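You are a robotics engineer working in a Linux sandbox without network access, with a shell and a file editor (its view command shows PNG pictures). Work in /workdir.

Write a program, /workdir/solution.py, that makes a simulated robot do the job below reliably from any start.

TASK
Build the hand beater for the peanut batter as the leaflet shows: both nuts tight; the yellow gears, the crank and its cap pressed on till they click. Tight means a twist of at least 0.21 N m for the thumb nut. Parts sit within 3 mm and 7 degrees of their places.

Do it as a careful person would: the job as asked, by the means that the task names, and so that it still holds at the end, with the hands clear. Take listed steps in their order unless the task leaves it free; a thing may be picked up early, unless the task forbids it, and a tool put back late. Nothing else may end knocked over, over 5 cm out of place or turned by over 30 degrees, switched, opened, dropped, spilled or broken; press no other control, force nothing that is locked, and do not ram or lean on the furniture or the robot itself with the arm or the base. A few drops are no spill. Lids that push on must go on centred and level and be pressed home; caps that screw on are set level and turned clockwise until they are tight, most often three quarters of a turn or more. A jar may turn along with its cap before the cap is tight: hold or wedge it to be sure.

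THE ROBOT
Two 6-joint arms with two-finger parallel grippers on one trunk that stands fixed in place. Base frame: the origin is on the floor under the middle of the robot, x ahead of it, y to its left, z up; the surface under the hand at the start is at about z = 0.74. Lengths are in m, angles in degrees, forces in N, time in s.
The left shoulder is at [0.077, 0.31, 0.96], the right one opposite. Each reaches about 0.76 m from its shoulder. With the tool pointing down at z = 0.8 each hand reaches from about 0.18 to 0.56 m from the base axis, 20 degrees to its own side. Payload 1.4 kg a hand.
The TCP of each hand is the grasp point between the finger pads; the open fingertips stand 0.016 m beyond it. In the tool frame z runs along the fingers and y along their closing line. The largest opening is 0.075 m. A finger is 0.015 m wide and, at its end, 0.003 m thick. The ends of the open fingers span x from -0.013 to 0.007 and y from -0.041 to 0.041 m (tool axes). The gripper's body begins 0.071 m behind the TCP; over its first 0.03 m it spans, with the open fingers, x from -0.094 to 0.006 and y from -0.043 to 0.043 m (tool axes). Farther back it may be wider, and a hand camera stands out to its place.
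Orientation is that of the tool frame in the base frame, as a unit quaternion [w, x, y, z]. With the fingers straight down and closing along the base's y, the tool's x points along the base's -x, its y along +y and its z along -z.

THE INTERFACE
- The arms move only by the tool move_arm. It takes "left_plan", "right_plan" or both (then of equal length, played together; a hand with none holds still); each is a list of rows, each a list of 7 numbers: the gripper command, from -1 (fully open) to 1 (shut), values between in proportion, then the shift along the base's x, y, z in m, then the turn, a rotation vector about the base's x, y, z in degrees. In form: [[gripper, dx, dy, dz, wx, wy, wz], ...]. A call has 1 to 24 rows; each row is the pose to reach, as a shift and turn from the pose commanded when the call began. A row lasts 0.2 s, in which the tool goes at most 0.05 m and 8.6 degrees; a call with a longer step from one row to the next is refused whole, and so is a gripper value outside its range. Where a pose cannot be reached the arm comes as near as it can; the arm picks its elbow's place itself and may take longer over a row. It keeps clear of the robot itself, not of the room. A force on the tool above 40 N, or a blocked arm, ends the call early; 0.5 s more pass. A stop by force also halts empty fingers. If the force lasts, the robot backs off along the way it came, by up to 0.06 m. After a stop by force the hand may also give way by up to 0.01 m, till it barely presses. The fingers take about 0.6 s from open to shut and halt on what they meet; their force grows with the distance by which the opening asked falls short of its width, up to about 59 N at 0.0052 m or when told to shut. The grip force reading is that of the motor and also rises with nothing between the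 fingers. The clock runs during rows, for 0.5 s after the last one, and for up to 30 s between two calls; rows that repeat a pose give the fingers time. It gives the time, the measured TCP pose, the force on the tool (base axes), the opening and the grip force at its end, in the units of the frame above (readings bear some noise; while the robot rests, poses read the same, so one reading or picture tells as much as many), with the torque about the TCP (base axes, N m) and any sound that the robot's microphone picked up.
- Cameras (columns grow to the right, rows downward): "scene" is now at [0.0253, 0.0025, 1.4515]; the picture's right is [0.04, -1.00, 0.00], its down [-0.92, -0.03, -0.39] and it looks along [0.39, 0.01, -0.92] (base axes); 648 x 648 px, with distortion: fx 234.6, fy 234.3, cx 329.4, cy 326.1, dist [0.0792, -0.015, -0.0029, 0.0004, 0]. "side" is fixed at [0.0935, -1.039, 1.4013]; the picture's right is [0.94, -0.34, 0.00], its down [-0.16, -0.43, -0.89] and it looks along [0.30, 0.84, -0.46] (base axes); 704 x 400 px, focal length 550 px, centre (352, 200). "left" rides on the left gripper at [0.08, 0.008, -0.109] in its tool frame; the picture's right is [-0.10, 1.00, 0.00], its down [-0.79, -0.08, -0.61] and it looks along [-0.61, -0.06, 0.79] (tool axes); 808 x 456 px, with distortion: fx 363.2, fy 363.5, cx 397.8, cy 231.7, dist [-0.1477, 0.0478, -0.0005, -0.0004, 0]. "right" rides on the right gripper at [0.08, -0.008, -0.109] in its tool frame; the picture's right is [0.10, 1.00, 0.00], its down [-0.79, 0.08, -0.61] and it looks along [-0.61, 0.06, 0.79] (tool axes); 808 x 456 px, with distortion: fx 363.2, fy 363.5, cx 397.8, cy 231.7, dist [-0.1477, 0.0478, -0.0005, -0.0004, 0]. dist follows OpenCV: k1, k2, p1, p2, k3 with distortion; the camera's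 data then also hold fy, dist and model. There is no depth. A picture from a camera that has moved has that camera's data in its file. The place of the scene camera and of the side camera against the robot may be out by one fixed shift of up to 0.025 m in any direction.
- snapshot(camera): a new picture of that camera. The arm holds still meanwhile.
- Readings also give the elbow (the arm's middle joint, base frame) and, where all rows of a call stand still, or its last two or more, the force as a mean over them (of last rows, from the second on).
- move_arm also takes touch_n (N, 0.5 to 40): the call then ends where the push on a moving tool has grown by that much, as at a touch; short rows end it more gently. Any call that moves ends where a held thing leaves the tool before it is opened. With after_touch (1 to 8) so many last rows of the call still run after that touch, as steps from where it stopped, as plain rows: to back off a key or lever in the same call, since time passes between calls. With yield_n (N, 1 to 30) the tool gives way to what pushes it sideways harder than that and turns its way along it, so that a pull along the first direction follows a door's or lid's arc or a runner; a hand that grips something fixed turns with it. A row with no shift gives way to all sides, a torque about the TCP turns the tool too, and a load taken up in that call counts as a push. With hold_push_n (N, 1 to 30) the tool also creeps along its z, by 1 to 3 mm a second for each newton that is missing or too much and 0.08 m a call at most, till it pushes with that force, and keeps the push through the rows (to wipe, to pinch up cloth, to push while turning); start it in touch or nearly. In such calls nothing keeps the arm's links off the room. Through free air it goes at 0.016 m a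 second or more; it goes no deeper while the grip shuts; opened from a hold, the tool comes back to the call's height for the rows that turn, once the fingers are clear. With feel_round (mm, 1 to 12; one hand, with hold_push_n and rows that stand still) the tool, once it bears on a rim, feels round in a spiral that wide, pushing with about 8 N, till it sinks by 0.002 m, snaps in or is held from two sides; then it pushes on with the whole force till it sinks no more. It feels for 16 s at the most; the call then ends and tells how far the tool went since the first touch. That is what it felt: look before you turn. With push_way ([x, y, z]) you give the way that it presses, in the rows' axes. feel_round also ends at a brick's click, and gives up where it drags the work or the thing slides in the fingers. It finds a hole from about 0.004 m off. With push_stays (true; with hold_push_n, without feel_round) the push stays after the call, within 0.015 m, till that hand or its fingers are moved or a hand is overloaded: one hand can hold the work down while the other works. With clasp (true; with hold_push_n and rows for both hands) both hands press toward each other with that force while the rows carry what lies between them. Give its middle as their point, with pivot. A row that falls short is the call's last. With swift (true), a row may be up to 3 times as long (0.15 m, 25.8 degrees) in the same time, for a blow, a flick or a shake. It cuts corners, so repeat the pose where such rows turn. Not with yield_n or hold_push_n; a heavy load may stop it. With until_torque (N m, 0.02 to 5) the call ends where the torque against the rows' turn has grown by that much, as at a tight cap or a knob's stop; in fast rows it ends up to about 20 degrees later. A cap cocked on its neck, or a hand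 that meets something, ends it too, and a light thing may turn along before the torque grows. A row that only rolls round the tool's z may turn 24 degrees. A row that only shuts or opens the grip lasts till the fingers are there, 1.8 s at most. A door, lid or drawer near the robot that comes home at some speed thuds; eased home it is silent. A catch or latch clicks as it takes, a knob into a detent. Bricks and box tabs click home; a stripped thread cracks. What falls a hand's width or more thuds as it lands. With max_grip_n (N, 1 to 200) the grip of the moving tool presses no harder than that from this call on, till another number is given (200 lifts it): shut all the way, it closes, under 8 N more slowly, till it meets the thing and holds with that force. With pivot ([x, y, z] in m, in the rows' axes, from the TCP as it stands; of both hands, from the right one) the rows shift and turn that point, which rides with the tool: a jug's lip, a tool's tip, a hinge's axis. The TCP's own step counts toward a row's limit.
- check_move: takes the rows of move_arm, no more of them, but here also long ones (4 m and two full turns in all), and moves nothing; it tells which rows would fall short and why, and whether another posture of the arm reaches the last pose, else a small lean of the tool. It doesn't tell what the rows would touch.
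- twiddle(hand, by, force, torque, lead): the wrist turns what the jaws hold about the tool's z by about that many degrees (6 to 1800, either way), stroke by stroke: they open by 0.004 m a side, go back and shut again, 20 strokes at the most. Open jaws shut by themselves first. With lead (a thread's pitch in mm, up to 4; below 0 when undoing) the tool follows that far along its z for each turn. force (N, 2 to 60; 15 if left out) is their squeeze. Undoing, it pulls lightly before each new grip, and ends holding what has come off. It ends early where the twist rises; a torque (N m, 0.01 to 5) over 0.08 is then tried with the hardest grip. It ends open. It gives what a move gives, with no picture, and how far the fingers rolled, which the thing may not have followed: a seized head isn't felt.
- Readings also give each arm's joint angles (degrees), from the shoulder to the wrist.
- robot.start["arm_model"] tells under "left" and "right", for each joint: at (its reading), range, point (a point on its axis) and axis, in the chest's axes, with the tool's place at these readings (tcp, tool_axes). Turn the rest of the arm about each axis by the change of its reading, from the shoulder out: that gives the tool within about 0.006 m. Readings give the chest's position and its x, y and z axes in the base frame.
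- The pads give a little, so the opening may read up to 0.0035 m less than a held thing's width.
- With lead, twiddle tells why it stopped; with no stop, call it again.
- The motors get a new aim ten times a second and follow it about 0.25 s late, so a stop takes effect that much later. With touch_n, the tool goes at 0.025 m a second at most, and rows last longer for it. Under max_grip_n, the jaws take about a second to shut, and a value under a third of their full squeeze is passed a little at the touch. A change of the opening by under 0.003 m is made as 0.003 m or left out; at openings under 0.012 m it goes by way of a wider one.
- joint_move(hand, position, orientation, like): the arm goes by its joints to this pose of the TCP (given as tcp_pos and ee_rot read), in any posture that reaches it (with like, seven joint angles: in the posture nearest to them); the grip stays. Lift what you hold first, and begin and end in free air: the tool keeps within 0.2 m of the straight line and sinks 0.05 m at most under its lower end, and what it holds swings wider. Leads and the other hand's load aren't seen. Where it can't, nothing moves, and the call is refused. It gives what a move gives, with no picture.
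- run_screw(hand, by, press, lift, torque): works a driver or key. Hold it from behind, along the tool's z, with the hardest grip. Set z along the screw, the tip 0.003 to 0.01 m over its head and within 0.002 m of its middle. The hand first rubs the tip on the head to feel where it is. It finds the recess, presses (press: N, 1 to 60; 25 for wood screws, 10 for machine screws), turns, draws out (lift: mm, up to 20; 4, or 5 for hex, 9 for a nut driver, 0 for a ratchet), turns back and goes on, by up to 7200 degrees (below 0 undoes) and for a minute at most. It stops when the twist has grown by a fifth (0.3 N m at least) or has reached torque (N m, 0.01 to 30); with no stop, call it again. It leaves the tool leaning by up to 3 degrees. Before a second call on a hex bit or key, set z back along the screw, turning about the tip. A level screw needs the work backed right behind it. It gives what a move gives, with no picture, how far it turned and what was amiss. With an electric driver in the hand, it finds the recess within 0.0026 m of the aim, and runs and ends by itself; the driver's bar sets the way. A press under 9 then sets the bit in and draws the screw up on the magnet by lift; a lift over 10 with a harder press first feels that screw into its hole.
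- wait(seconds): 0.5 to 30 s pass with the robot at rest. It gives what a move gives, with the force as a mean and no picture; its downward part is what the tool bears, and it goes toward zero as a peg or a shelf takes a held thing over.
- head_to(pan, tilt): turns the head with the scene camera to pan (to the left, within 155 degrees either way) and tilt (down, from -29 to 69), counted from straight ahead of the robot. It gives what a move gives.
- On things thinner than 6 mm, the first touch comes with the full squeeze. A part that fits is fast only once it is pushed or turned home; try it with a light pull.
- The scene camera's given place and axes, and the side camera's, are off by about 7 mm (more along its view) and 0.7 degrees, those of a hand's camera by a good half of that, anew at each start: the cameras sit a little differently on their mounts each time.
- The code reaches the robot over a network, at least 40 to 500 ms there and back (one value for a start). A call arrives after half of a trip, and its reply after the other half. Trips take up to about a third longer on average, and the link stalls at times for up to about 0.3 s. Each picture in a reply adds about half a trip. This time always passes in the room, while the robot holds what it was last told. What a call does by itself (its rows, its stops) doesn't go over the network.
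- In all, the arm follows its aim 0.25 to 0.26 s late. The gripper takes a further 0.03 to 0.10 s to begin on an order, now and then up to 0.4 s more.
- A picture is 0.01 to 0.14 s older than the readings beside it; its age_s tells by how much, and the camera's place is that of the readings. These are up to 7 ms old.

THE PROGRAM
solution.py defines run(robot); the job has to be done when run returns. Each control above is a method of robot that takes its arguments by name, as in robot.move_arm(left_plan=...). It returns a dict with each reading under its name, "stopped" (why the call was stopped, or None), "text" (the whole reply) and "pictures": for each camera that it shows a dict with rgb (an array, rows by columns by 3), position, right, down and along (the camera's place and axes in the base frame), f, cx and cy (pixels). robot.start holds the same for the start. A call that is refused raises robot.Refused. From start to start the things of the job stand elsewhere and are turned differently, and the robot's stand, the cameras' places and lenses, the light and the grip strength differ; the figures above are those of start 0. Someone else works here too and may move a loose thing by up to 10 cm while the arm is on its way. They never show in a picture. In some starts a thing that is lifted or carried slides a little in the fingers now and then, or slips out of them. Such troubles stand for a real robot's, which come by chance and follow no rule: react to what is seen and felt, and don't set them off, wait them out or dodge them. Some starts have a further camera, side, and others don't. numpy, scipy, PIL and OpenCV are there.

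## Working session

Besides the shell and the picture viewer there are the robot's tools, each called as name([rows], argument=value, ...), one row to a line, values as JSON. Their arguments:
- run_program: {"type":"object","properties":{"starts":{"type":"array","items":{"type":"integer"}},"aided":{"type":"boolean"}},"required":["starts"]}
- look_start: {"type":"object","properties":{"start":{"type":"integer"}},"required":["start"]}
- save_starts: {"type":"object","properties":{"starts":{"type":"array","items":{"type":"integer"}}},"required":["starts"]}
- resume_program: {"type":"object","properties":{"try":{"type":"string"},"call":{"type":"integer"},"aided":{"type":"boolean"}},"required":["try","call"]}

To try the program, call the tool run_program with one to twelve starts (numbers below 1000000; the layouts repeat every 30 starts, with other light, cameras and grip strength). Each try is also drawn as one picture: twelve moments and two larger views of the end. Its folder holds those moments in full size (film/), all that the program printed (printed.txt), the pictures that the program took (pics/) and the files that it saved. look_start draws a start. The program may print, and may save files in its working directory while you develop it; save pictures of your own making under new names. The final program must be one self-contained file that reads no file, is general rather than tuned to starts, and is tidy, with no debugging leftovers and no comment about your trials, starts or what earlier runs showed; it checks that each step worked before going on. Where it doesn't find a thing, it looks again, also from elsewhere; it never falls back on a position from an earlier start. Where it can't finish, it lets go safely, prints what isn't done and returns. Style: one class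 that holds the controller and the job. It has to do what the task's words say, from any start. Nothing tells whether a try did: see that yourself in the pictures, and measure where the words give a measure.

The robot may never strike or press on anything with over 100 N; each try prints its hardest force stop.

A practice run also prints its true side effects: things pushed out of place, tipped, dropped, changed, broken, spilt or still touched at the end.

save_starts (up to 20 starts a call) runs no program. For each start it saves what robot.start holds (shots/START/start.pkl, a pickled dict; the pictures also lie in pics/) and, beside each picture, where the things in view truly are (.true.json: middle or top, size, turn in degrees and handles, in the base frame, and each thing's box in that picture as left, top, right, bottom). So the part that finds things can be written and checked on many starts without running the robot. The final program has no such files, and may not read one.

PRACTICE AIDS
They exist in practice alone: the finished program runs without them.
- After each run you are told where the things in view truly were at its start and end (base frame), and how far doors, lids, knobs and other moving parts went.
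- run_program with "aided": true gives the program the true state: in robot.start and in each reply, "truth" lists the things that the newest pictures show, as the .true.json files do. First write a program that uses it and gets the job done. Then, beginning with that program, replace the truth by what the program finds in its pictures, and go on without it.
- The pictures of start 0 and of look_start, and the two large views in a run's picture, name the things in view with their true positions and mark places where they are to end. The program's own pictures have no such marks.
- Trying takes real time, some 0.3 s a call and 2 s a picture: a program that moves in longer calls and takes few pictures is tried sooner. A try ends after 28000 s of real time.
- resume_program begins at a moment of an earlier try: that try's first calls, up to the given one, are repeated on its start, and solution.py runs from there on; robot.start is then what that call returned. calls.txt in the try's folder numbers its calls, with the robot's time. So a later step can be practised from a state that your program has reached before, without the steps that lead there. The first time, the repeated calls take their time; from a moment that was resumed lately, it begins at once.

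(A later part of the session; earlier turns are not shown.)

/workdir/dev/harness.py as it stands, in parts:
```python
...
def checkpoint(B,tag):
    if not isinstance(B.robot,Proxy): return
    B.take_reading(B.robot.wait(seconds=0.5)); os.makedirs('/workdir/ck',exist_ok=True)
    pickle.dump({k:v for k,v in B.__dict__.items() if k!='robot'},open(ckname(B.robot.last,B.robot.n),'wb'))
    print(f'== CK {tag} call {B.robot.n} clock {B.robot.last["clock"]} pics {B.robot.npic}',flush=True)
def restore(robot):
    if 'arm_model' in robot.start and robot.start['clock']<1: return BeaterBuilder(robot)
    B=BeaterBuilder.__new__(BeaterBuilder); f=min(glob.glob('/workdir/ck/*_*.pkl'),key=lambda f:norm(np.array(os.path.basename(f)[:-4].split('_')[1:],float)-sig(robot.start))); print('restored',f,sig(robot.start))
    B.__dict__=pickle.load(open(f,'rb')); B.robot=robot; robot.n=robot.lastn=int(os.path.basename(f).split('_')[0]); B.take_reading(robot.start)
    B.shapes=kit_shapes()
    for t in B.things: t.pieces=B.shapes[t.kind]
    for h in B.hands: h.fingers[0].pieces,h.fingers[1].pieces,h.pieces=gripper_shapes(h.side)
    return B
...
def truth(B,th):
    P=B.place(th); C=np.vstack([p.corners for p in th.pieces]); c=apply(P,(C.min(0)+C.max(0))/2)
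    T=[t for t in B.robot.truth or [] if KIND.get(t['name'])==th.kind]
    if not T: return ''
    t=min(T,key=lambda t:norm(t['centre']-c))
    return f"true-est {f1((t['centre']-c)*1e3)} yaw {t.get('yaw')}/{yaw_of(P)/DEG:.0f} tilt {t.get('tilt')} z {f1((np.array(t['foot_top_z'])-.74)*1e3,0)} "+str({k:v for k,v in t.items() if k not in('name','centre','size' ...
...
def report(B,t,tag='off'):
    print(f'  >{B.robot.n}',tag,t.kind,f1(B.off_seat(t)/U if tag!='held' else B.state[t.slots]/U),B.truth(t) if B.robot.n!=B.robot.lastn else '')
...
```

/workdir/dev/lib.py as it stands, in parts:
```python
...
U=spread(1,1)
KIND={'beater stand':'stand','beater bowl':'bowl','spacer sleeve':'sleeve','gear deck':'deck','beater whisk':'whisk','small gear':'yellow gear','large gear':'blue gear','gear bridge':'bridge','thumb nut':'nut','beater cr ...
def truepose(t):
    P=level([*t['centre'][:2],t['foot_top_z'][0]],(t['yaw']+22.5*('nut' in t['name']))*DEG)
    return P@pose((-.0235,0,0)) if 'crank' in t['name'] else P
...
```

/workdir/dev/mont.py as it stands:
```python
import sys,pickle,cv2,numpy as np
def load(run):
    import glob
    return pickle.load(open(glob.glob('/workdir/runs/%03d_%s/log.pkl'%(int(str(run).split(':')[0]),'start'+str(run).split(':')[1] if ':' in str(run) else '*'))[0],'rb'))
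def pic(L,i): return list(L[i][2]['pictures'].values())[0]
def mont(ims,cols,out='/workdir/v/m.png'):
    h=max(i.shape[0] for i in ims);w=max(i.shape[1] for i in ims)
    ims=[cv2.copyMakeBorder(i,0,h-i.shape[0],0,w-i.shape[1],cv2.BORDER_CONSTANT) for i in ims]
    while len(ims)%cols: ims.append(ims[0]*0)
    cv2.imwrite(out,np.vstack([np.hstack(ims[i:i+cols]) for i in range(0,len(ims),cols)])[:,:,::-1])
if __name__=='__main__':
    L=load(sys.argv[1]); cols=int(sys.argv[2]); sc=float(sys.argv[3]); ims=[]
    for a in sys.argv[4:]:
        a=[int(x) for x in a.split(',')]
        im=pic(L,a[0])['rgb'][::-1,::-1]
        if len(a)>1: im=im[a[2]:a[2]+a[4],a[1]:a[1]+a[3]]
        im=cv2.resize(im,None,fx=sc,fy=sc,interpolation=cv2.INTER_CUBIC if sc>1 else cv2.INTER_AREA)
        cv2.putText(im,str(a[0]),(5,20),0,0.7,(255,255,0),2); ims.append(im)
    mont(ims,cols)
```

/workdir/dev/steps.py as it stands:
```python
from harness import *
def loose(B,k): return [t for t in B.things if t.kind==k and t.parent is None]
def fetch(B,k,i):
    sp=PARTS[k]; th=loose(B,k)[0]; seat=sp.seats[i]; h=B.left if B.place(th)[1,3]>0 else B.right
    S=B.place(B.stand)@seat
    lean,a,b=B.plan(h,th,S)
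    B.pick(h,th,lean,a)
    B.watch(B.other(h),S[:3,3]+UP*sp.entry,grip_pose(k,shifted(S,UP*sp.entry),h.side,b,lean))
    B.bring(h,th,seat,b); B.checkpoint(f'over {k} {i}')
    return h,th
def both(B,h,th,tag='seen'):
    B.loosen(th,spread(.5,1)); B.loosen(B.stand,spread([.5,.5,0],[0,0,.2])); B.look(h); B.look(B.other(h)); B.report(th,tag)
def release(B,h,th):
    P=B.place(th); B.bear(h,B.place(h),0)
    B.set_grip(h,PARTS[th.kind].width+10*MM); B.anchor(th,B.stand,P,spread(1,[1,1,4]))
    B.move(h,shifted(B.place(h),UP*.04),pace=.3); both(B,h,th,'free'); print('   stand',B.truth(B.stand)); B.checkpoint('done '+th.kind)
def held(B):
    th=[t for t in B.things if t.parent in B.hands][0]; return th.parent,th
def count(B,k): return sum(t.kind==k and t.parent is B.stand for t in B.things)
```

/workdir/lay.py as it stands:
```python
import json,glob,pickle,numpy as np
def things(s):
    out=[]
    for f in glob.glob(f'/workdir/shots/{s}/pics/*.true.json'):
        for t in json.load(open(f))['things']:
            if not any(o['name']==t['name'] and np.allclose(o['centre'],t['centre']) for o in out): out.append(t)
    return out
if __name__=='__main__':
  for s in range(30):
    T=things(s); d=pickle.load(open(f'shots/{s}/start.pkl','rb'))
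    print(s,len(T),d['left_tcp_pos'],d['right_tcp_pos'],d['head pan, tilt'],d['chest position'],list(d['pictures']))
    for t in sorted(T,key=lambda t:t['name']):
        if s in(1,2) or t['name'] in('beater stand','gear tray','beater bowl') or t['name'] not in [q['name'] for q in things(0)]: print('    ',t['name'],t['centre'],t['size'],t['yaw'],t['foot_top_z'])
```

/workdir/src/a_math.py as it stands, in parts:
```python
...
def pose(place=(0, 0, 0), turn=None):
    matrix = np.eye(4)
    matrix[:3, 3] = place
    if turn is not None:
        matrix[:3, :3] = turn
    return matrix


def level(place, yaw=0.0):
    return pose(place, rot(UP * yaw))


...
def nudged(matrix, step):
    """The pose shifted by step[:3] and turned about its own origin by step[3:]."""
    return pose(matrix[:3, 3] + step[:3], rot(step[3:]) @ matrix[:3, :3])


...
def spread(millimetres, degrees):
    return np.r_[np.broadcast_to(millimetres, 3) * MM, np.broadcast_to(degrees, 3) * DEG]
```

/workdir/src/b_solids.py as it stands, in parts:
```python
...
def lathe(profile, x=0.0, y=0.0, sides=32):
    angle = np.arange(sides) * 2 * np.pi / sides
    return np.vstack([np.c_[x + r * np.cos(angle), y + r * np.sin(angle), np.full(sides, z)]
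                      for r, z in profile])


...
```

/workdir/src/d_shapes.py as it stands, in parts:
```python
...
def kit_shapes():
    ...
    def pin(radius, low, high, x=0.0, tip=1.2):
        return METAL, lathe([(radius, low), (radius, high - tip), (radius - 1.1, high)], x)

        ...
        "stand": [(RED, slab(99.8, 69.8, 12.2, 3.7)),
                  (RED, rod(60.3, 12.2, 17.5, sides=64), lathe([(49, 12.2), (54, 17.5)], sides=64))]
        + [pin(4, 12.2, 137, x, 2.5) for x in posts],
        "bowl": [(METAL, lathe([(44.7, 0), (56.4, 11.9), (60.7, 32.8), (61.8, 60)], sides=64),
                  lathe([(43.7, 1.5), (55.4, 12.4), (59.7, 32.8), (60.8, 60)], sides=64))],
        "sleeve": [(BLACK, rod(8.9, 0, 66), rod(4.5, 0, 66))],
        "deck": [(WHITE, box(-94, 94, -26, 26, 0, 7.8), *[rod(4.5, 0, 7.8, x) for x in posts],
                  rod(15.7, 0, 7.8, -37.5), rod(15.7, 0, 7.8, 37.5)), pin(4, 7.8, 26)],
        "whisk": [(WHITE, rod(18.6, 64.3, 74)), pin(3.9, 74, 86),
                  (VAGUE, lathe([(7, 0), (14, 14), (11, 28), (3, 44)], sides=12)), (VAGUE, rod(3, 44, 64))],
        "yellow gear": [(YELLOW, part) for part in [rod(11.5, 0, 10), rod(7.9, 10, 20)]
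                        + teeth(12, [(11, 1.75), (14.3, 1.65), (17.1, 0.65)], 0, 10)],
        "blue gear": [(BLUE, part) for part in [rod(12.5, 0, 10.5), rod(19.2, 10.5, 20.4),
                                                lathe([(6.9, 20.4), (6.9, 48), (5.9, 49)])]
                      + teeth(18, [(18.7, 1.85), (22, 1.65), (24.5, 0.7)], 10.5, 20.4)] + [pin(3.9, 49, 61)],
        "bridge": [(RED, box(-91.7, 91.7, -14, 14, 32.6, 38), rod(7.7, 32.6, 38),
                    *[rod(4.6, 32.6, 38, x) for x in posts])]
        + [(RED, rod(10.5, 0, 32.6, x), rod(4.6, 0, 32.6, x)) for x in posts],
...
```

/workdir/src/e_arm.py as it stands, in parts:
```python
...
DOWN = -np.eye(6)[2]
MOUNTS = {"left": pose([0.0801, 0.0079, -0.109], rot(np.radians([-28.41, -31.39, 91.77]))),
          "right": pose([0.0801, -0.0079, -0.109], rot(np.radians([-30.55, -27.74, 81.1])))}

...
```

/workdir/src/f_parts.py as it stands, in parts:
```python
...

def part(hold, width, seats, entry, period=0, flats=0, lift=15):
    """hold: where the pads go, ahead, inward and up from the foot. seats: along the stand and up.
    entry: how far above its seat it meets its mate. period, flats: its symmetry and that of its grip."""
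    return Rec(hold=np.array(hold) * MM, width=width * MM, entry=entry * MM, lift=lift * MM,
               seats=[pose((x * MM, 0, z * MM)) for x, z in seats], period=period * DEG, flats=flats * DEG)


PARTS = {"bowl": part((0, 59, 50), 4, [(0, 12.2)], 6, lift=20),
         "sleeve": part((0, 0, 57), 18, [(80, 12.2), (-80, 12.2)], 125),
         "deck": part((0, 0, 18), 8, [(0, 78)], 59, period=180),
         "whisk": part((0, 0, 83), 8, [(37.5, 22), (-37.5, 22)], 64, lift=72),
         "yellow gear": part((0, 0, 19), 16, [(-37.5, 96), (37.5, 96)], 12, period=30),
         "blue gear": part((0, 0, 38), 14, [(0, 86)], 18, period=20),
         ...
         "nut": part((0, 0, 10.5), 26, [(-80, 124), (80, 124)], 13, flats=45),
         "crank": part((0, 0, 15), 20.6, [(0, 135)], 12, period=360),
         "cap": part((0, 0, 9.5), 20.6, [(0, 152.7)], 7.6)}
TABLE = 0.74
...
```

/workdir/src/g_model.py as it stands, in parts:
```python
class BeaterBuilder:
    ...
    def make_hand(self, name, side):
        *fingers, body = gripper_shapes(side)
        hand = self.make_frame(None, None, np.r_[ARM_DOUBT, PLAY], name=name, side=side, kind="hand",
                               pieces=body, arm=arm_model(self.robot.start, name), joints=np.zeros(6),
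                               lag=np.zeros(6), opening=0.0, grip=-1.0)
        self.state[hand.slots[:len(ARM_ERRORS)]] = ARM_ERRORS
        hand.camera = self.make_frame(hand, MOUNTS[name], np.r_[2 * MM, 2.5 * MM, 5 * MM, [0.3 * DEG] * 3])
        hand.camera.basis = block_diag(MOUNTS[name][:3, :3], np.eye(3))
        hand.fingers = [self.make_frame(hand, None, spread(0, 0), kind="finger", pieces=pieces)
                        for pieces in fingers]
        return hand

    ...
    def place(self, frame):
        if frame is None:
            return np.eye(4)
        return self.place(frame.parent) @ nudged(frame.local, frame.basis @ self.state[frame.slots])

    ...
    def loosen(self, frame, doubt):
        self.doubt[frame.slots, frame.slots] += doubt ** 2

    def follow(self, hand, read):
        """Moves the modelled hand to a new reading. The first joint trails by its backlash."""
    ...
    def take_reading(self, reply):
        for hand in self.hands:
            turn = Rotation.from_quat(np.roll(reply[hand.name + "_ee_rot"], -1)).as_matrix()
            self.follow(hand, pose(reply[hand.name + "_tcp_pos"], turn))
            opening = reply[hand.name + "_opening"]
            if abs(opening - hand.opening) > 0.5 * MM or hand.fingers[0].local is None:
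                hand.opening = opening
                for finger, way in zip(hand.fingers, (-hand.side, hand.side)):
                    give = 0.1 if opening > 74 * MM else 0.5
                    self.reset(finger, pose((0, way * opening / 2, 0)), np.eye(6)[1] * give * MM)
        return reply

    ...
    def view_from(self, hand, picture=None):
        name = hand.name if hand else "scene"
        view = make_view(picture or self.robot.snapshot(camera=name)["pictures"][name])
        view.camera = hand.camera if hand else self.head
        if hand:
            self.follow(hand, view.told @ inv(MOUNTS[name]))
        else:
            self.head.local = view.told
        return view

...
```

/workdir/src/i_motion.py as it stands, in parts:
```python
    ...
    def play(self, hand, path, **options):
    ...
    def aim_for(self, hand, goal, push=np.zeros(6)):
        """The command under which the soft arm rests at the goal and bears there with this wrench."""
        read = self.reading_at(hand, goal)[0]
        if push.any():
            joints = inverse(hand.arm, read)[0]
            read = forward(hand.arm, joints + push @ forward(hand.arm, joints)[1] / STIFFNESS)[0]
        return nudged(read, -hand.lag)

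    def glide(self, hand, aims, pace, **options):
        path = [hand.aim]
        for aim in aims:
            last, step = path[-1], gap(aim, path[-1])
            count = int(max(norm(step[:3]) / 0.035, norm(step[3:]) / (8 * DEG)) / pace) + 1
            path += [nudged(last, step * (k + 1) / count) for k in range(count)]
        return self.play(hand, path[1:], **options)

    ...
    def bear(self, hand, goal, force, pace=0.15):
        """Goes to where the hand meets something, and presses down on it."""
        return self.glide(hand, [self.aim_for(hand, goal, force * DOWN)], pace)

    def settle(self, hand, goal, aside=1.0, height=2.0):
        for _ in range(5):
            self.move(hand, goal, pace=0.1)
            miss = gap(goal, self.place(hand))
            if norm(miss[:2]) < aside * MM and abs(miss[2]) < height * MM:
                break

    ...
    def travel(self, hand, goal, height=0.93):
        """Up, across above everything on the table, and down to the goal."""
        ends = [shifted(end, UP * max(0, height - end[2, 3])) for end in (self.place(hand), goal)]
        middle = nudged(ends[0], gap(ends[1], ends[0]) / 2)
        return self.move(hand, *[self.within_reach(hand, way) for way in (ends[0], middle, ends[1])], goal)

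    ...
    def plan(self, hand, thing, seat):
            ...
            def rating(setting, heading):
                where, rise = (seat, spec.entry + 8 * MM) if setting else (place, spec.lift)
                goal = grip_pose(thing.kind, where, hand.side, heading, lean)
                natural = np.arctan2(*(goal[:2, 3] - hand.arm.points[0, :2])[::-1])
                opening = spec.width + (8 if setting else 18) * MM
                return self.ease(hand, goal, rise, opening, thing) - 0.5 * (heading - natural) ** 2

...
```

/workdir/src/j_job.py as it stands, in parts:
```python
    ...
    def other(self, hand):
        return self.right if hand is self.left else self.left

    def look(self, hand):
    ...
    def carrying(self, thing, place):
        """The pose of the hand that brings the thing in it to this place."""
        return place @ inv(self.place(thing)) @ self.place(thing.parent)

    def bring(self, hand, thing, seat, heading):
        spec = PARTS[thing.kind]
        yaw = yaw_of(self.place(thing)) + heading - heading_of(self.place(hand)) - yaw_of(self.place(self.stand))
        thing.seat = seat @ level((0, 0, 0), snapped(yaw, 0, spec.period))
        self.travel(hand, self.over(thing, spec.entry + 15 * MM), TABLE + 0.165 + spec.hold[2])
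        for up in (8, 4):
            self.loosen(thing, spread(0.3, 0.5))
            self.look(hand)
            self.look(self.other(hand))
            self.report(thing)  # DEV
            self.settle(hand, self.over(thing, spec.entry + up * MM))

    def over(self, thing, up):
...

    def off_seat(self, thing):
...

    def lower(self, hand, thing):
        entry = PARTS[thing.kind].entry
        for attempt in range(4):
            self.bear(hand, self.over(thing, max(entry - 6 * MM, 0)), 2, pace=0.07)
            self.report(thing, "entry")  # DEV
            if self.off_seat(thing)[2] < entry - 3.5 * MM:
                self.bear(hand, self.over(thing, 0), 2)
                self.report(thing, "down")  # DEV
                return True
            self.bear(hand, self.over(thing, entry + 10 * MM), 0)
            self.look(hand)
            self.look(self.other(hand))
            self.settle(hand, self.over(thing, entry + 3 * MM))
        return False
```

```bash
cd /workdir; python3 - <<'E'
def sub(f,a,b):
    s=open(f).read(); assert s.count(a)==1,(f,a,s.count(a)); open(f,'w').write(s.replace(a,b))
sub('src/e_arm.py','[0.0801, -0.0079, -0.109]','[0.0801, -0.0079, -0.1085]')
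sub('src/g_model.py','lag=np.zeros(6), opening','lag=np.zeros(6), bias=np.zeros(6), opening')
sub('src/g_model.py','self.follow(hand, pose(reply[hand.name + "_tcp_pos"], turn))','self.follow(hand, nudged(pose(reply[hand.name + "_tcp_pos"], turn), hand.bias))')
sub('src/g_model.py','''            self.follow(hand, view.told @ inv(MOUNTS[name]))
''','''            read = view.told @ inv(MOUNTS[name])
            hand.bias += 0.15 * gap(read, hand.local)
            self.follow(hand, read)
''')
sub('src/d_shapes.py','''"whisk": [(WHITE, rod(18.6, 64.3, 74)), pin(3.9, 74, 86),
''','''"whisk": [(WHITE, rod(18.6, 64.3, 74)), (WHITE, lathe([(11, 53), (15, 56.5), (15, 64.3)])),
                  pin(3.9, 74, 86),
''')
sub('src/f_parts.py','def part(hold, width, seats, entry, period=0, flats=0, lift=15):','def part(hold, width, seats, entry, period=0, flats=0, lift=15, clicks=False):')
sub('src/f_parts.py','entry=entry * MM, lift=lift * MM,','entry=entry * MM, lift=lift * MM, clicks=clicks,')
sub('src/f_parts.py','(-37.5, 22)], 64, lift=72)','(-37.5, 22)], 10, lift=72)')
sub('src/f_parts.py','12, period=30)','12, period=30, clicks=True)')
sub('src/f_parts.py','12, period=360)','12, period=360, clicks=True)')
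sub('src/f_parts.py','7.6)}','7.6, clicks=True)}')
sub('src/i_motion.py','(seat, spec.entry + 8 * MM) if setting','(seat, max(spec.entry + 8 * MM, spec.lift)) if setting')
sub('src/i_motion.py','''        return self.play(hand, path[1:], **options)''','''        return self.play(hand, path[1:] + path[-1:] * 2, **options)''')
sub('src/j_job.py','''        self.travel(hand, self.over(thing, spec.entry + 15 * MM), TABLE + 0.165 + spec.hold[2])
        for up in (8, 4):
            self.loosen(thing, spread(0.3, 0.5))
            self.look(hand)
            self.look(self.other(hand))
            self.report(thing)  # DEV
            self.settle(hand, self.over(thing, spec.entry + up * MM))
''','''        clear = max(spec.entry + 12 * MM, spec.lift)
        self.travel(hand, self.over(thing, clear), TABLE + 0.165 + spec.hold[2])
        for up in (clear - 4 * MM, spec.entry + 5 * MM):
            self.loosen(thing, spread(0.3, 0.5))
            self.look(hand)
            self.look(self.other(hand))
            self.report(thing)  # DEV
            self.settle(hand, self.over(thing, up))
''')
s=open('src/j_job.py').read()
s=s[:s.index('    def lower(')]+'''    def stir(self, hand, thing, up, force, radius, swing):
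        """Rubs the thing round on what it rests on, and rocks it about the vertical."""
        aims = []
        for phase in np.radians(np.arange(0, 721, 45)):
            size = min(1, phase / np.pi, 2 * (4 - phase / np.pi))
            step = level((radius * size * np.cos(phase), radius * size * np.sin(phase), up), swing * np.sin(phase / 2))
            aims.append(self.aim_for(hand, self.carrying(thing, self.place(self.stand) @ thing.seat @ step), force * DOWN))
        return self.glide(hand, aims, 0.5)

    def lower(self, hand, thing):
        entry = PARTS[thing.kind].entry
        for attempt in range(4):
            touch = self.over(thing, entry - 2 * MM)
            self.glide(hand, [self.aim_for(hand, touch, force * DOWN) for force in (0, 2.5)], 0.08)
            self.report(thing, "entry")  # DEV
            for radius in (2.5, 4.5):
                if self.off_seat(thing)[2] > entry - 4 * MM:
                    self.stir(hand, thing, entry - 2 * MM, 2.5, radius * MM, 0)
                    self.report(thing, "stirred")  # DEV
            if self.off_seat(thing)[2] < entry - 4 * MM:
                self.bear(hand, self.over(thing, 0), 2)
                self.report(thing, "down")  # DEV
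                return True
            self.bear(hand, self.over(thing, entry + 10 * MM), 0)
            self.look(hand)
            self.look(self.other(hand))
            self.settle(hand, self.over(thing, entry + 5 * MM))
        return False
'''
open('src/j_job.py','w').write(s)
sub('dev/harness.py',"B.robot=robot; robot.n=","B.robot=robot; [vars(h).setdefault('bias',np.zeros(6)) for h in B.hands]; robot.n=")
E
cat > dev/sub.py <<'E'
def sub(f,a,b):
    s=open(f).read(); assert s.count(a)==1,(f,a,s.count(a)); open(f,'w').write(s.replace(a,b))
E
cat > dev/exp.py <<'E'
from steps import *
def main(B):
    h,th=held(B)
    B.bear(h,B.over(th,20*MM),0); B.settle(h,B.over(th,15*MM)); B.lower(h,th); both(B,h,th)
    if B.off_seat(th)[2]>4*MM: return
    release(B,h,th)
    for k in('whisk','yellow gear'):
        for i in range(count(B,k),len(PARTS[k].seats)):
            h,th=fetch(B,k,i)
            B.lower(h,th); both(B,h,th)
            if k=='yellow gear':
                for F in(6,12,18,24,30):
                    B.bear(h,B.over(th,0),F); B.report(th,F); B.robot.snapshot(camera='left'); print(B.truth(th))
                B.bear(h,B.over(th,0),1); both(B,h,th)
            if B.off_seat(th)[2]>4*MM: return B.checkpoint('stuck')
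            release(B,h,th)
E
```

```text
(no output)
```

resume_program(try="013_start0", call=174, aided=true)

```text
start 0: the program ran to its end; ended at 482 s after 140 calls; force stops 0; side effects: none; picture: runs/014_start0/film.png
truly, at the start (base frame, m): beater stand middle [0.506, 0.018, 0.808], turned -82.0 degrees; beater bowl middle [0.412, 0.319, 0.778], turned -89.0 degrees; gear deck middle [0.608, -0.248, 0.771], turned -91.0 degrees; spacer sleeve middle [0.508, 0.215, 0.781], turned -89.0 degrees; beater whisk middle [0.598, 0.281, 0.795], turned -89.0 degrees; spacer sleeve middle [0.448, 0.215, 0.781], turned -89.0 degrees; beater whisk middle [0.598, 0.216, 0.795], turned -89.0 degrees; large gear middle [0.465, -0.182, 0.778], turned -91.0 degrees; gear bridge middle [0.533, -0.247, 0.767], turned -91.0 degrees; small gear middle [0.391, -0.171, 0.758], turned -91.0 degrees; thumb nut middle [0.389, -0.311, 0.755], turned -91.0 degrees; small gear middle [0.39, -0.241, 0.758], turned -91.0 degrees; thumb nut middle [0.388, -0.371, 0.755], turned -91.0 degrees; beater crank middle [0.464, -0.29, 0.767], turned -91.0 degrees; hub cap middle [0.463, -0.372, 0.755], turned -91.0 degrees; gear tray middle [0.499, -0.267, 0.749], turned -91.0 degrees
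truly, at the end (base frame, m): beater stand middle [0.506, 0.018, 0.808], turned -82.0 degrees; beater bowl middle [0.504, 0.02, 0.782], turned -132.0 degrees; gear deck middle [0.505, 0.019, 0.831], turned -82.0 degrees; spacer sleeve middle [0.517, -0.06, 0.785], turned -135.0 degrees; beater whisk middle [0.51, -0.019, 0.805], turned -119.0 degrees; spacer sleeve middle [0.495, 0.098, 0.785], turned -150.0 degrees; beater whisk middle [0.5, 0.056, 0.805], turned -91.0 degrees; large gear middle [0.465, -0.182, 0.778], turned -91.0 degrees; gear bridge middle [0.533, -0.247, 0.767], turned -91.0 degrees; small gear middle [0.5, 0.056, 0.846], turned -67.0 degrees; thumb nut middle [0.389, -0.311, 0.755], turned -91.0 degrees; small gear middle [0.51, -0.019, 0.846], turned -97.0 degrees; thumb nut middle [0.388, -0.371, 0.755], turned -91.0 degrees; beater crank middle [0.464, -0.29, 0.767], turned -91.0 degrees; hub cap middle [0.463, -0.372, 0.755], turned -91.0 degrees; gear tray middle [0.499, -0.267, 0.749], turned -91.0 degrees
real 406 cpu 21 calls 314 pics 54
```

```bash
cd /workdir; ./show 014 190
```

```text
restored /workdir/ck/174_2507.0_501.8_-30.2_875.2_429.5_-151.6_955.4.pkl [2507. 501.7 -30.1 875.3 429.5 -151.8 955.5]
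 >181 entry whisk [-2.7 1.1 0.1 0.1 0.6 -0.0] 
 >182 down whisk [-2.1 0.8 -0.5 0.1 0.5 -0.1] 
 >184 seen whisk [-1.9 0.6 -0.5 -0.2 0.4 -0.1] true-est [-0.1 -0.1 0.0] yaw -120.0/-119 tilt 0 z [22 108] 
 >189 free whisk [-2.1 1.1 -0.4 0.0 0.4 0.1] true-est [-0.8 -0.2 -0.1] yaw -120.0/-119 tilt 0 z [22 108] 
 stand true-est [-0.6 -0.2 -1.0] yaw -82.0/-82 tilt 0 z [0 137] 
== CK done whisk call 190 clock 275.6 pics 4
 plan whisk left 1.96 [ 25. -15.01 -15. ]
 >200 held whisk [-1.0 -0.5 0.6 0.1 -0.2 0.1] true-est [-1.3 -0.6 -0.4] yaw -92.0/-89 tilt 1 z [90 176] 
 watch 75 0.33
 >204 off whisk [-1.1 1.4 62.8 1.1 0.7 -0.7] true-est [-0.6 -0.1 -0.4] yaw -92.0/-89 tilt 1 z [84 171] 
 >208 off whisk [-1.0 1.2 66.9 0.5 0.1 -0.3] true-est [-0.3 -0.4 -0.5] yaw -92.0/-89 tilt 1 z [89 175] 
== CK over whisk 1 call 211 clock 312.6 pics 12
 >212 entry whisk [-3.5 0.8 2.6 0.1 0.8 0.3] 
 >213 down whisk [-2.0 0.8 -1.0 0.1 0.5 0.1] 
 >215 seen whisk [-1.5 1.6 -0.1 0.2 0.3 0.1] true-est [-0.3 -0.0 -0.5] yaw -91.0/-88 tilt 1 z [21 109] 
 >220 free whisk [-1.1 1.7 -0.1 0.1 0.2 0.1] true-est [-0.3 -0.2 -0.5] yaw -91.0/-88 tilt 0 z [22 108] 
 stand true-est [-0.2 -0.3 -1.1] yaw -82.0/-82 tilt 0 z [0 137] 
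== CK done whisk call 221 clock 327.0 pics 16
 plan yellow gear right 1.71 [25. 15.01 52.57]
 >231 held yellow gear [-1.2 0.1 0.0 -4.7 1.1 -12.2] true-est [-0.8 0.5 0.2] yaw -91.0/-77 tilt 1 z [27 48] 
 watch -30 0.31
 >235 off yellow gear [1.5 0.2 30.6 1.0 0.1 0.3] true-est [-0.7 -0.4 -0.2] yaw -67.0/-52 tilt 2 z [126 147] 
 >240 off yellow gear [0.8 0.5 21.1 0.3 0.0 0.5] true-est [-0.9 0.1 -0.7] yaw -67.0/-52 tilt 1 z [117 138] 
== CK over yellow gear 0 call 244 clock 365.3 pics 24
 >245 entry yellow gear [-1.7 -1.3 0.9 -0.7 0.6 -0.1] 
 >246 down yellow gear [-1.3 -0.5 0.4 -0.3 0.3 -0.1] 
 >248 seen yellow gear [-0.9 -0.2 1.0 -0.1 0.1 -0.2] true-est [-0.2 -0.1 -0.7] yaw -68.0/-52 tilt 1 z [97 118] 
 >249 6 yellow gear [-1.0 -0.6 -0.2 -0.4 0.3 -0.2] 
true-est [-0.2 0.2 0.5] yaw -67.0/-53 tilt 1 z [97 117] 
 >251 12 yellow gear [-2.4 -0.3 -2.1 -0.4 0.3 -0.1] 
true-est [1.2 -0.0 2.4] yaw -67.0/-52 tilt 1 z [97 117] 
 #253 r 10r d[-19.9 -15.8 -27.6 -4.0 5.1 -0.0] z863.6 F[0 -0 19] T[-0.02 0.03 0.02] o14.5/59 lag[50.5 40.3 87.5 11.3 -14.1 -0.2] {'heard': 'snap'}
 >253 18 yellow gear [-4.9 -1.4 -5.0 -0.6 0.9 -0.1] 
true-est [2.6 1.1 4.3] yaw -68.0/-52 tilt 1 z [96 116] 
 >255 24 yellow gear [-6.8 -3.2 -8.2 -1.0 1.4 -0.2] 
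true-est [4.4 2.7 7.5] yaw -68.0/-52 tilt 0 z [96 116] 
 >257 30 yellow gear [-8.6 -4.3 -14.9 -1.6 2.1 -0.1] 
true-est [7.1 3.7 14.3] yaw -68.0/-52 tilt 0 z [96 116] 
 >262 seen yellow gear [-1.0 -0.1 -0.0 -0.6 0.4 -0.1] true-est [-0.4 -0.3 -0.6] yaw -67.0/-52 tilt 0 z [96 116] 
 >267 free yellow gear [-0.5 0.4 -0.1 0.6 -0.7 -0.2] true-est [-0.5 0.7 -0.6] yaw -67.0/-52 tilt 0 z [96 116] 
 stand true-est [-0.1 0.0 -1.2] yaw -82.0/-82 tilt 0 z [0 137] 
== CK done yellow gear call 268 clock 405.9 pics 35
 plan yellow gear right 1.8 [25. 15.01 23.89]
 >280 held yellow gear [2.0 0.5 2.4 -2.5 0.3 -11.9] true-est [-1.2 -0.1 0.2] yaw -89.0/-79 tilt 2 z [27 49] 
 watch -60 0.31
 >284 off yellow gear [-2.7 0.3 28.4 0.7 -0.3 1.9] true-est [-0.3 -0.1 -1.0] yaw -92.0/-80 tilt 4 z [123 146] 
 >287 off yellow gear [0.5 0.5 20.7 0.8 0.3 1.0] true-est [0.3 -0.2 -0.4] yaw -94.0/-81 tilt 4 z [116 138] 
== CK over yellow gear 1 call 290 clock 442.1 pics 43
 >291 entry yellow gear [-2.6 -0.9 2.0 -0.7 0.8 -0.1] 
 >292 down yellow gear [-1.8 -0.2 0.9 -0.4 0.5 -0.0] 
 >294 seen yellow gear [-1.3 0.3 1.1 1.7 0.8 2.1] true-est [-0.0 0.5 -0.7] yaw -95.0/-80 tilt 2 z [97 118] 
 >295 6 yellow gear [-1.8 0.5 0.0 -0.2 0.4 -0.1] 
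true-est [0.6 -0.0 0.3] yaw -97.0/-82 tilt 1 z [97 118] 
 >297 12 yellow gear [-2.5 0.3 -1.6 -0.2 0.5 -0.1] 
true-est [1.2 0.1 2.0] yaw -97.0/-82 tilt 1 z [97 117] 
 #299 r 9r d[-20.0 -11.3 -24.5 -2.7 5.1 0.0] z864.1 F[-1 -0 18] T[-0.01 0.02 0.03] o14.5/60 lag[51.0 29.1 79.6 7.6 -14.4 -0.3] {'heard': 'snap'}
 >299 18 yellow gear [-4.9 -0.2 -4.2 -0.6 1.0 -0.1] 
true-est [2.5 0.6 3.5] yaw -97.0/-82 tilt 1 z [96 116] 
 >301 24 yellow gear [-7.7 -1.3 -7.4 -0.9 1.8 0.1] 
true-est [5.2 1.6 6.7] yaw -97.0/-82 tilt 0 z [96 116] 
 >303 30 yellow gear [-9.5 -2.2 -13.6 -1.3 2.5 0.0] 
true-est [6.9 2.5 12.9] yaw -97.0/-82 tilt 0 z [96 116] 
 >308 seen yellow gear [-1.4 0.1 -0.1 -0.3 0.0 0.0] true-est [-0.8 0.4 -0.6] yaw -97.0/-82 tilt 0 z [96 116] 
 >313 free yellow gear [-0.9 0.4 -0.3 0.7 -0.6 0.3] true-est [-0.2 0.3 -0.4] yaw -97.0/-82 tilt 0 z [96 116] 
 stand true-est [-0.1 0.3 -1.2] yaw -82.0/-82 tilt 0 z [0 137] 
== CK done yellow gear call 314 clock 481.6 pics 54
```

```bash
cd /workdir; sed -i "s/(t\['yaw'\]+22.5\*('nut' in t\['name'\]))/(t['yaw']+22.5*('nut' in t['name'])+15*('small' in t['name']))/" dev/lib.py; cat > dev/exp.py <<'E'
from steps import *
def main(B):
    h,th=fetch(B,'blue gear',0)
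    B.lower(h,th); both(B,h,th)
    for y in B.things:
        if y.kind=='yellow gear': B.report(y)
    if B.off_seat(th)[2]>4*MM:
        B.bear(h,B.over(th,12*MM),0)
        for a in(3,3,4,3):
            th.seat=th.seat@level((0,0,0),a*DEG); B.bear(h,B.over(th,8*MM),1.5); both(B,h,th,'turned')
            for y in B.things:
                if y.kind=='yellow gear': B.report(y)
            if B.off_seat(th)[2]<6*MM: break
        B.bear(h,B.over(th,0),2); both(B,h,th)
    if B.off_seat(th)[2]>4*MM: return B.checkpoint('stuck')
    release(B,h,th)
    h,th=fetch(B,'bridge',0)
    B.lower(h,th); both(B,h,th)
    if B.off_seat(th)[2]>4*MM: return B.checkpoint('stuck')
    release(B,h,th)
    h,th=fetch(B,'nut',0)
    touch=B.over(th,11*MM)
    B.glide(h,[B.aim_for(h,touch,F*DOWN) for F in(0,2.5)],.08); both(B,h,th,'touch')
    B.stir(h,th,11*MM,2.5,3*MM,0); both(B,h,th,'stirred'); B.checkpoint('nut on')
E
```

```text
(no output)
```

resume_program(try="014_start0", call=314, aided=true)

```text
start 0: the program ran to its end; ended at 659 s after 99 calls; force stops 0; side effects: beat nut0 is still touched; picture: runs/015_start0/film.png
truly, at the start (base frame, m): beater stand middle [0.506, 0.018, 0.808], turned -82.0 degrees; beater bowl middle [0.412, 0.319, 0.778], turned -89.0 degrees; gear deck middle [0.608, -0.248, 0.771], turned -91.0 degrees; spacer sleeve middle [0.508, 0.215, 0.781], turned -89.0 degrees; beater whisk middle [0.598, 0.281, 0.795], turned -89.0 degrees; spacer sleeve middle [0.448, 0.215, 0.781], turned -89.0 degrees; beater whisk middle [0.598, 0.216, 0.795], turned -89.0 degrees; large gear middle [0.465, -0.182, 0.778], turned -91.0 degrees; gear bridge middle [0.533, -0.247, 0.767], turned -91.0 degrees; small gear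 middle [0.391, -0.171, 0.758], turned -91.0 degrees; thumb nut middle [0.389, -0.311, 0.755], turned -91.0 degrees; small gear middle [0.39, -0.241, 0.758], turned -91.0 degrees; thumb nut middle [0.388, -0.371, 0.755], turned -91.0 degrees; beater crank middle [0.464, -0.29, 0.767], turned -91.0 degrees; hub cap middle [0.463, -0.372, 0.755], turned -91.0 degrees; gear tray middle [0.499, -0.267, 0.749], turned -91.0 degrees
truly, at the end (base frame, m): beater stand middle [0.506, 0.018, 0.808], turned -82.0 degrees; beater bowl middle [0.504, 0.02, 0.782], turned -132.0 degrees; gear deck middle [0.506, 0.019, 0.831], turned -82.0 degrees; spacer sleeve middle [0.517, -0.06, 0.785], turned -135.0 degrees; beater whisk middle [0.511, -0.018, 0.805], turned -130.0 degrees; spacer sleeve middle [0.495, 0.098, 0.785], turned -150.0 degrees; beater whisk middle [0.501, 0.056, 0.805], turned -100.0 degrees; large gear middle [0.506, 0.018, 0.856], turned -82.0 degrees; gear bridge middle [0.506, 0.018, 0.845], turned -82.0 degrees; small gear middle [0.501, 0.056, 0.846], turned -76.0 degrees; thumb nut middle [0.495, 0.098, 0.878], turned -72.0 degrees; small gear middle [0.511, -0.018, 0.846], turned -107.0 degrees; thumb nut middle [0.388, -0.371, 0.755], turned -91.0 degrees; beater crank middle [0.464, -0.29, 0.767], turned -91.0 degrees; hub cap middle [0.463, -0.372, 0.755], turned -91.0 degrees; whisk tray middle [0.487, 0.315, 0.778], turned -90.0 degrees
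real 294 cpu 19 calls 413 pics 36
```

```bash
cd /workdir; ./show 015 190
```

```text
restored /workdir/ck/314_4816.0_433.5_88.5_982.1_508.8_-14.4_905.1.pkl [4816. 433.4 88.8 981.8 508.9 -14.4 904.4]
 plan blue gear right 2.0 [25. 15.01 23.48]
 >323 held blue gear [-0.1 0.2 -0.6 -0.1 0.0 -0.3] true-est [0.4 1.1 -0.0] yaw -91.0/-90 tilt 1 z [26 88] 
 watch -60 0.31
 >327 off blue gear [-2.0 -3.0 21.0 -0.5 1.6 0.0] true-est [-0.0 1.1 -0.2] yaw -82.0/-82 tilt 1 z [106 169] 
 >330 off blue gear [0.5 -0.1 25.8 0.1 0.3 0.1] true-est [0.2 0.6 0.0] yaw -82.0/-82 tilt 0 z [112 173] 
== CK over blue gear 0 call 333 clock 512.3 pics 8
 >334 entry blue gear [-1.6 -0.7 12.3 -0.2 0.3 0.1] 
 >335 down blue gear [-1.2 -0.3 -0.2 -0.1 -0.1 0.0] 
 >337 seen blue gear [-1.2 -0.0 -0.1 0.1 0.0 0.2] true-est [0.3 0.5 -0.1] yaw -82.0/-82 tilt 0 z [86 147] 
 >337 off yellow gear [-1.1 0.5 0.0 -0.2 0.0 -0.4] true-est [-0.7 0.7 -0.7] yaw -76.0/-53 tilt 0 z [96 116] 
 >337 off yellow gear [-0.2 -0.1 -0.1 -0.1 -0.2 1.3] true-est [-0.7 1.7 -0.5] yaw -106.0/-81 tilt 0 z [96 116] 
 >342 free blue gear [-1.1 0.2 -0.0 -0.1 0.1 0.0] true-est [0.1 1.2 -1.1] yaw -82.0/-82 tilt 0 z [86 147] 
 stand true-est [0.1 0.4 -1.2] yaw -82.0/-82 tilt 0 z [0 137] 
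== CK done blue gear call 343 clock 527.3 pics 12
 plan bridge right -0.15 [45. 89.21 97.73]
 #344 r 24r d[32.9 -281.5 -90.7 14.8 -10.9 66.4] z935.4 F[-6 6 -0] T[-0.12 -0.13 0.03] o49.5/0 lag[0.0 0.0 0.0 0.0 0.0 0.0] {'right ': 'row 14 (row 14: joint 4 at its end (1 is at the should
 >352 held bridge [0.3 -0.3 -0.7 0.2 -0.1 -0.1] true-est [0.5 1.4 -0.5] yaw -91.0/-91 tilt 1 z [21 59] 
 watch 0 0.31
 #354 r 21r d[-22.3 267.2 125.2 0.4 -0.6 8.1] z851.0 F[12 -4 -3] T[-0.09 0.20 0.00] o27.8/59 lag[0.0 0.0 0.0 0.0 0.0 0.0] {'right ': 'row 3 (row 3: joint 4 at its end (1 is at the shoulder);
 >356 off bridge [24.4 -253.6 -3.9 18.2 1.4 -8.2] true-est [-0.3 1.0 0.2] yaw -90.0/-91 tilt 18 z [54 148] 
 >366 off bridge [-1.5 -1.8 54.1 0.7 1.9 -1.0] true-est [-0.2 0.5 -2.7] yaw -82.0/-83 tilt 1 z [137 177] 
== CK over bridge 0 call 370 clock 585.0 pics 20
 >371 entry bridge [-0.6 -0.4 41.8 -0.4 0.1 -0.1] 
 >372 down bridge [-0.8 0.6 3.8 -0.3 -0.1 -0.3] 
 >374 seen bridge [0.1 -0.8 2.2 -1.3 -1.1 0.2] true-est [-0.0 0.7 -0.9] yaw -82.0/-82 tilt 2 z [86 129] 
 >379 free bridge [-0.1 0.2 0.0 0.1 -0.5 0.3] true-est [-0.0 0.1 -0.7] yaw -82.0/-82 tilt 0 z [86 124] 
 stand true-est [-0.2 0.2 -1.2] yaw -82.0/-82 tilt 0 z [0 137] 
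== CK done bridge call 380 clock 601.9 pics 24
 plan nut right 0.97 [30. 20.28 30. ]
 >389 held nut [-0.2 0.7 0.0 0.2 -1.5 1.6] true-est [-1.4 -0.7 -0.2] yaw -89.0/-72 tilt 0 z [30 45] 
 watch -60 0.31
 >393 off nut [0.6 -2.0 31.3 0.6 -0.8 -1.6] true-est [-0.4 -0.1 -0.1] yaw -79.0/-63 tilt 1 z [156 170] 
 >400 off nut [0.2 -0.2 24.3 0.5 -0.6 -1.7] true-est [-0.0 0.2 -0.1] yaw -77.0/-63 tilt 1 z [148 163] 
== CK over nut 0 call 406 clock 646.5 pics 32
 >409 touch nut [0.0 0.2 7.1 0.4 0.3 -2.2] true-est [0.1 0.7 -0.9] yaw -75.0/-64 tilt 0 z [131 145] 
 >412 stirred nut [-0.0 0.2 7.2 0.5 0.6 -2.7] true-est [0.1 0.7 -1.0] yaw -72.0/-64 tilt 0 z [131 145] 
== CK nut on call 413 clock 658.8 pics 36
```

```bash
cd /workdir; sed -n '/plan nut/,$p' runs/015_start0/out.txt | sed 's/  */ /g' | cut -c1-150; grep -E '#(344|354)' runs/015_start0/out.txt | cut -c130-600; python3 - <<'E'
import cv2,numpy as np
f=lambda n:cv2.imread(f'/workdir/runs/015_start0/o/{n}.jpg')
cv2.imwrite('/workdir/v/m.png',np.hstack([f(412)[400:912,500:1100],f(411)[300:812,550:1050],f(386)[300:812,600:1000]]))
E
```

```text
 plan nut right 0.97 [30. 20.28 30. ]
 #381 r 17r d[-125.5 -315.9 -102.7 -11.7 8.3 -78.3] z819.6 F[-0 -1 1] T[0.04 0.03 0.00] o47.8/0 lag[4.3 2.9 8.4 -0.2 -1.2 0.1] 
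 #382 fit right sta58 bow66 dec67 sle67 whi36 whi61 blu39 bri74 yel52 nut10 yel24 fin71 fin72
 #383 r 6r d[-0.6 -2.7 -37.9 0.2 1.1 -0.6] z781.6 F[0 -0 2] T[-0.01 0.05 0.03] o47.8/0 lag[3.8 2.9 8.3 -0.3 -1.4 -0.1] 
 #384 fit right sta53 bow63 dec43 sle62 whi32 whi59 blu50 bri61 yel42 nut11 yel42 fin67 fin78
 #385 r 7r d[0.2 -2.3 -14.5 0.1 0.6 -0.5] z766.0 F[0 -0 1] T[0.01 0.02 0.01] o47.8/0 lag[3.0 2.2 7.2 -0.4 -1.2 -0.1] 
 #386 fit right sta52 bow59 dec55 sle53 whi42 whi55 blu48 bri64 yel38 nut12 yel44 fin65 fin69
 #387 r 2r d[0.0 0.0 0.0 0.0 0.0 0.0] z766.2 F[-1 -1 1] T[0.02 0.01 0.01] o26.5/58 lag[3.2 2.5 7.4 -0.2 -1.3 -0.2] 
 #388 r 5r d[-0.1 0.3 25.9 0.1 -0.3 -0.1] z788.7 F[-0 -1 -1] T[0.01 -0.05 0.07] o26.5/59 lag[0.6 2.2 4.0 -0.1 -0.5 -0.1] 
 #389 fit right sta55 bow58 dec55 sle71 whi39 whi67 blu55 bri67 yel45 nut52 yel49 fin68 fin63
 >389 held nut [-0.2 0.7 0.0 0.2 -1.5 1.6] true-est [-1.4 -0.7 -0.2] yaw -89.0/-72 tilt 0 z [30 45] 
 watch -60 0.31
 #390 l 12r d[63.6 220.7 -2.7 9.1 -4.2 -60.1] z1004.7 F[-2 -0 -1] T[-0.01 -0.04 0.00] o74.7/0 lag[-2.2 -1.4 -0.1 -0.2 -0.2 0.4] 
 #391 r 20r d[109.0 404.3 124.6 0.1 -0.1 10.2] z920.3 F[-3 -3 1] T[0.12 -0.13 -0.02] o26.2/59 lag[2.5 1.3 11.1 0.7 -2.1 -0.2] 
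 #392 fit right sta59 dec76 whi49 blu51 bri68 yel11 nut49 fin83 fin71 fin64
 #393 fit left sta64 bow74 dec53 sle47 whi36 blu46 bri53 yel24 nut56 yel26 fin67 fin82 fin40
 >393 off nut [0.6 -2.0 31.3 0.6 -0.8 -1.6] true-est [-0.4 -0.1 -0.1] yaw -79.0/-63 tilt 1 z [156 170] 
 #394 r 5r d[-0.6 1.1 -8.1 -0.3 0.3 1.6] z901.8 F[2 2 1] T[-0.03 -0.01 -0.03] o26.2/60 lag[0.3 -0.9 0.6 0.1 -1.2 -0.5] 
 #395 r 4r d[1.2 1.2 3.9 0.1 -0.2 0.1] z912.6 F[-4 -4 0] T[0.06 -0.09 -0.05] o26.2/59 lag[1.6 0.4 7.5 0.5 -1.8 -0.4] 
 #396 r 3r d[-0.3 0.4 -1.5 -0.2 0.2 0.1] z906.8 F[-0 1 -1] T[0.03 0.02 -0.05] o26.2/59 lag[0.5 -1.7 3.2 -0.0 -1.4 -0.4] 
 #397 r 3r d[0.5 1.0 1.4 0.2 -0.1 0.0] z909.4 F[0 -0 0] T[0.00 0.00 0.00] o26.2/59 lag[0.5 -1.5 4.5 0.1 -1.6 -0.4] 
 #398 r 3r d[-0.0 0.7 0.1 0.0 0.1 0.0] z912.3 F[-0 -1 0] T[0.04 -0.05 0.03] o26.2/59 lag[0.4 -1.0 7.3 0.4 -1.9 -0.4] 
 #399 fit right sta60 dec78 whi49 blu49 bri70 yel11 nut51 fin83 fin70 fin65
 #400 fit left sta64 bow74 dec55 sle49 whi37 blu45 bri52 yel26 nut70 yel23 fin66 fin82 fin46
 >400 off nut [0.2 -0.2 24.3 0.5 -0.6 -1.7] true-est [-0.0 0.2 -0.1] yaw -77.0/-63 tilt 1 z [148 163] 
 #401 r 5r d[-0.0 0.5 -4.6 -0.3 0.2 1.8] z903.4 F[-0 0 1] T[-0.02 0.01 -0.04] o26.2/59 lag[-1.0 -2.6 3.0 -0.1 -1.3 -0.8] 
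 #402 r 3r d[1.5 0.1 1.5 0.2 -0.2 0.1] z901.8 F[3 3 0] T[-0.04 0.02 0.02] o26.2/59 lag[-2.0 -1.7 -0.1 0.1 -1.1 -0.2] 
 #403 r 3r d[1.6 -0.8 2.3 -0.0 -0.2 -0.3] z912.8 F[-0 -1 -0] T[0.03 -0.06 -0.02] o26.2/59 lag[-1.4 0.3 8.7 1.0 -1.8 0.1] 
 #404 r 4r d[0.5 -1.3 -3.2 -0.5 0.2 -0.3] z904.7 F[-0 -0 2] T[-0.08 0.10 0.08] o26.2/59 lag[-4.1 0.7 3.8 0.5 -1.3 0.3] 
 #405 r 3r d[0.3 0.5 0.8 0.0 -0.2 -0.0] z902.2 F[1 1 -0] T[0.02 0.04 0.00] o26.2/59 lag[-3.8 -1.9 0.4 0.0 -1.0 0.1] 
== CK over nut 0 call 406 clock 646.5 pics 32
 #407 r 11r d[-4.8 -4.8 -20.6 -1.6 2.0 -0.0] z895.1 F[-2 -2 1] T[0.15 -0.07 -0.02] o26.2/59 lag[3.9 3.9 14.0 2.1 -2.9 -0.2] 
 #408 fit right sta67 dec77 sle55 whi42 blu50 bri67 yel16 nut47 yel28 fin70 fin64
 #409 fit left sta61 bow74 dec53 sle40 whi36 blu43 bri48 yel26 nut63 yel25 fin64 fin75 fin45
 >409 touch nut [0.0 0.2 7.1 0.4 0.3 -2.2] true-est [0.1 0.7 -0.9] yaw -75.0/-64 tilt 0 z [131 145] 
 #410 r 19r d[0.9 0.0 -0.0 -0.3 0.2 2.0] z895.2 F[-1 -1 2] T[0.13 -0.03 0.00] o26.2/59 lag[3.0 4.3 14.1 2.5 -3.0 -0.2] 
 #411 fit right sta66 dec77 sle49 whi45 blu49 bri68 yel15 nut51 yel27 fin69 fin65
 #412 fit left sta62 bow73 dec51 sle37 whi33 blu43 bri48 yel25 nut67 yel25 fin63 fin75 fin44
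 >412 stirred nut [-0.0 0.2 7.2 0.5 0.6 -2.7] true-est [0.1 0.7 -1.0] yaw -72.0/-64 tilt 0 z [131 145] 
== CK nut on call 413 clock 658.8 pics 36
right hand out of reach, approached as far as the arm can': 'row 14 (row 14: joint 4 at its end (1 is at the shoulder); short by 0.019 m and 8.0 degrees)'}
ght hand out of reach, approached as far as the arm can': 'row 3 (row 3: joint 4 at its end (1 is at the shoulder); short by 0.005 m and 2.0 degrees)'}
```

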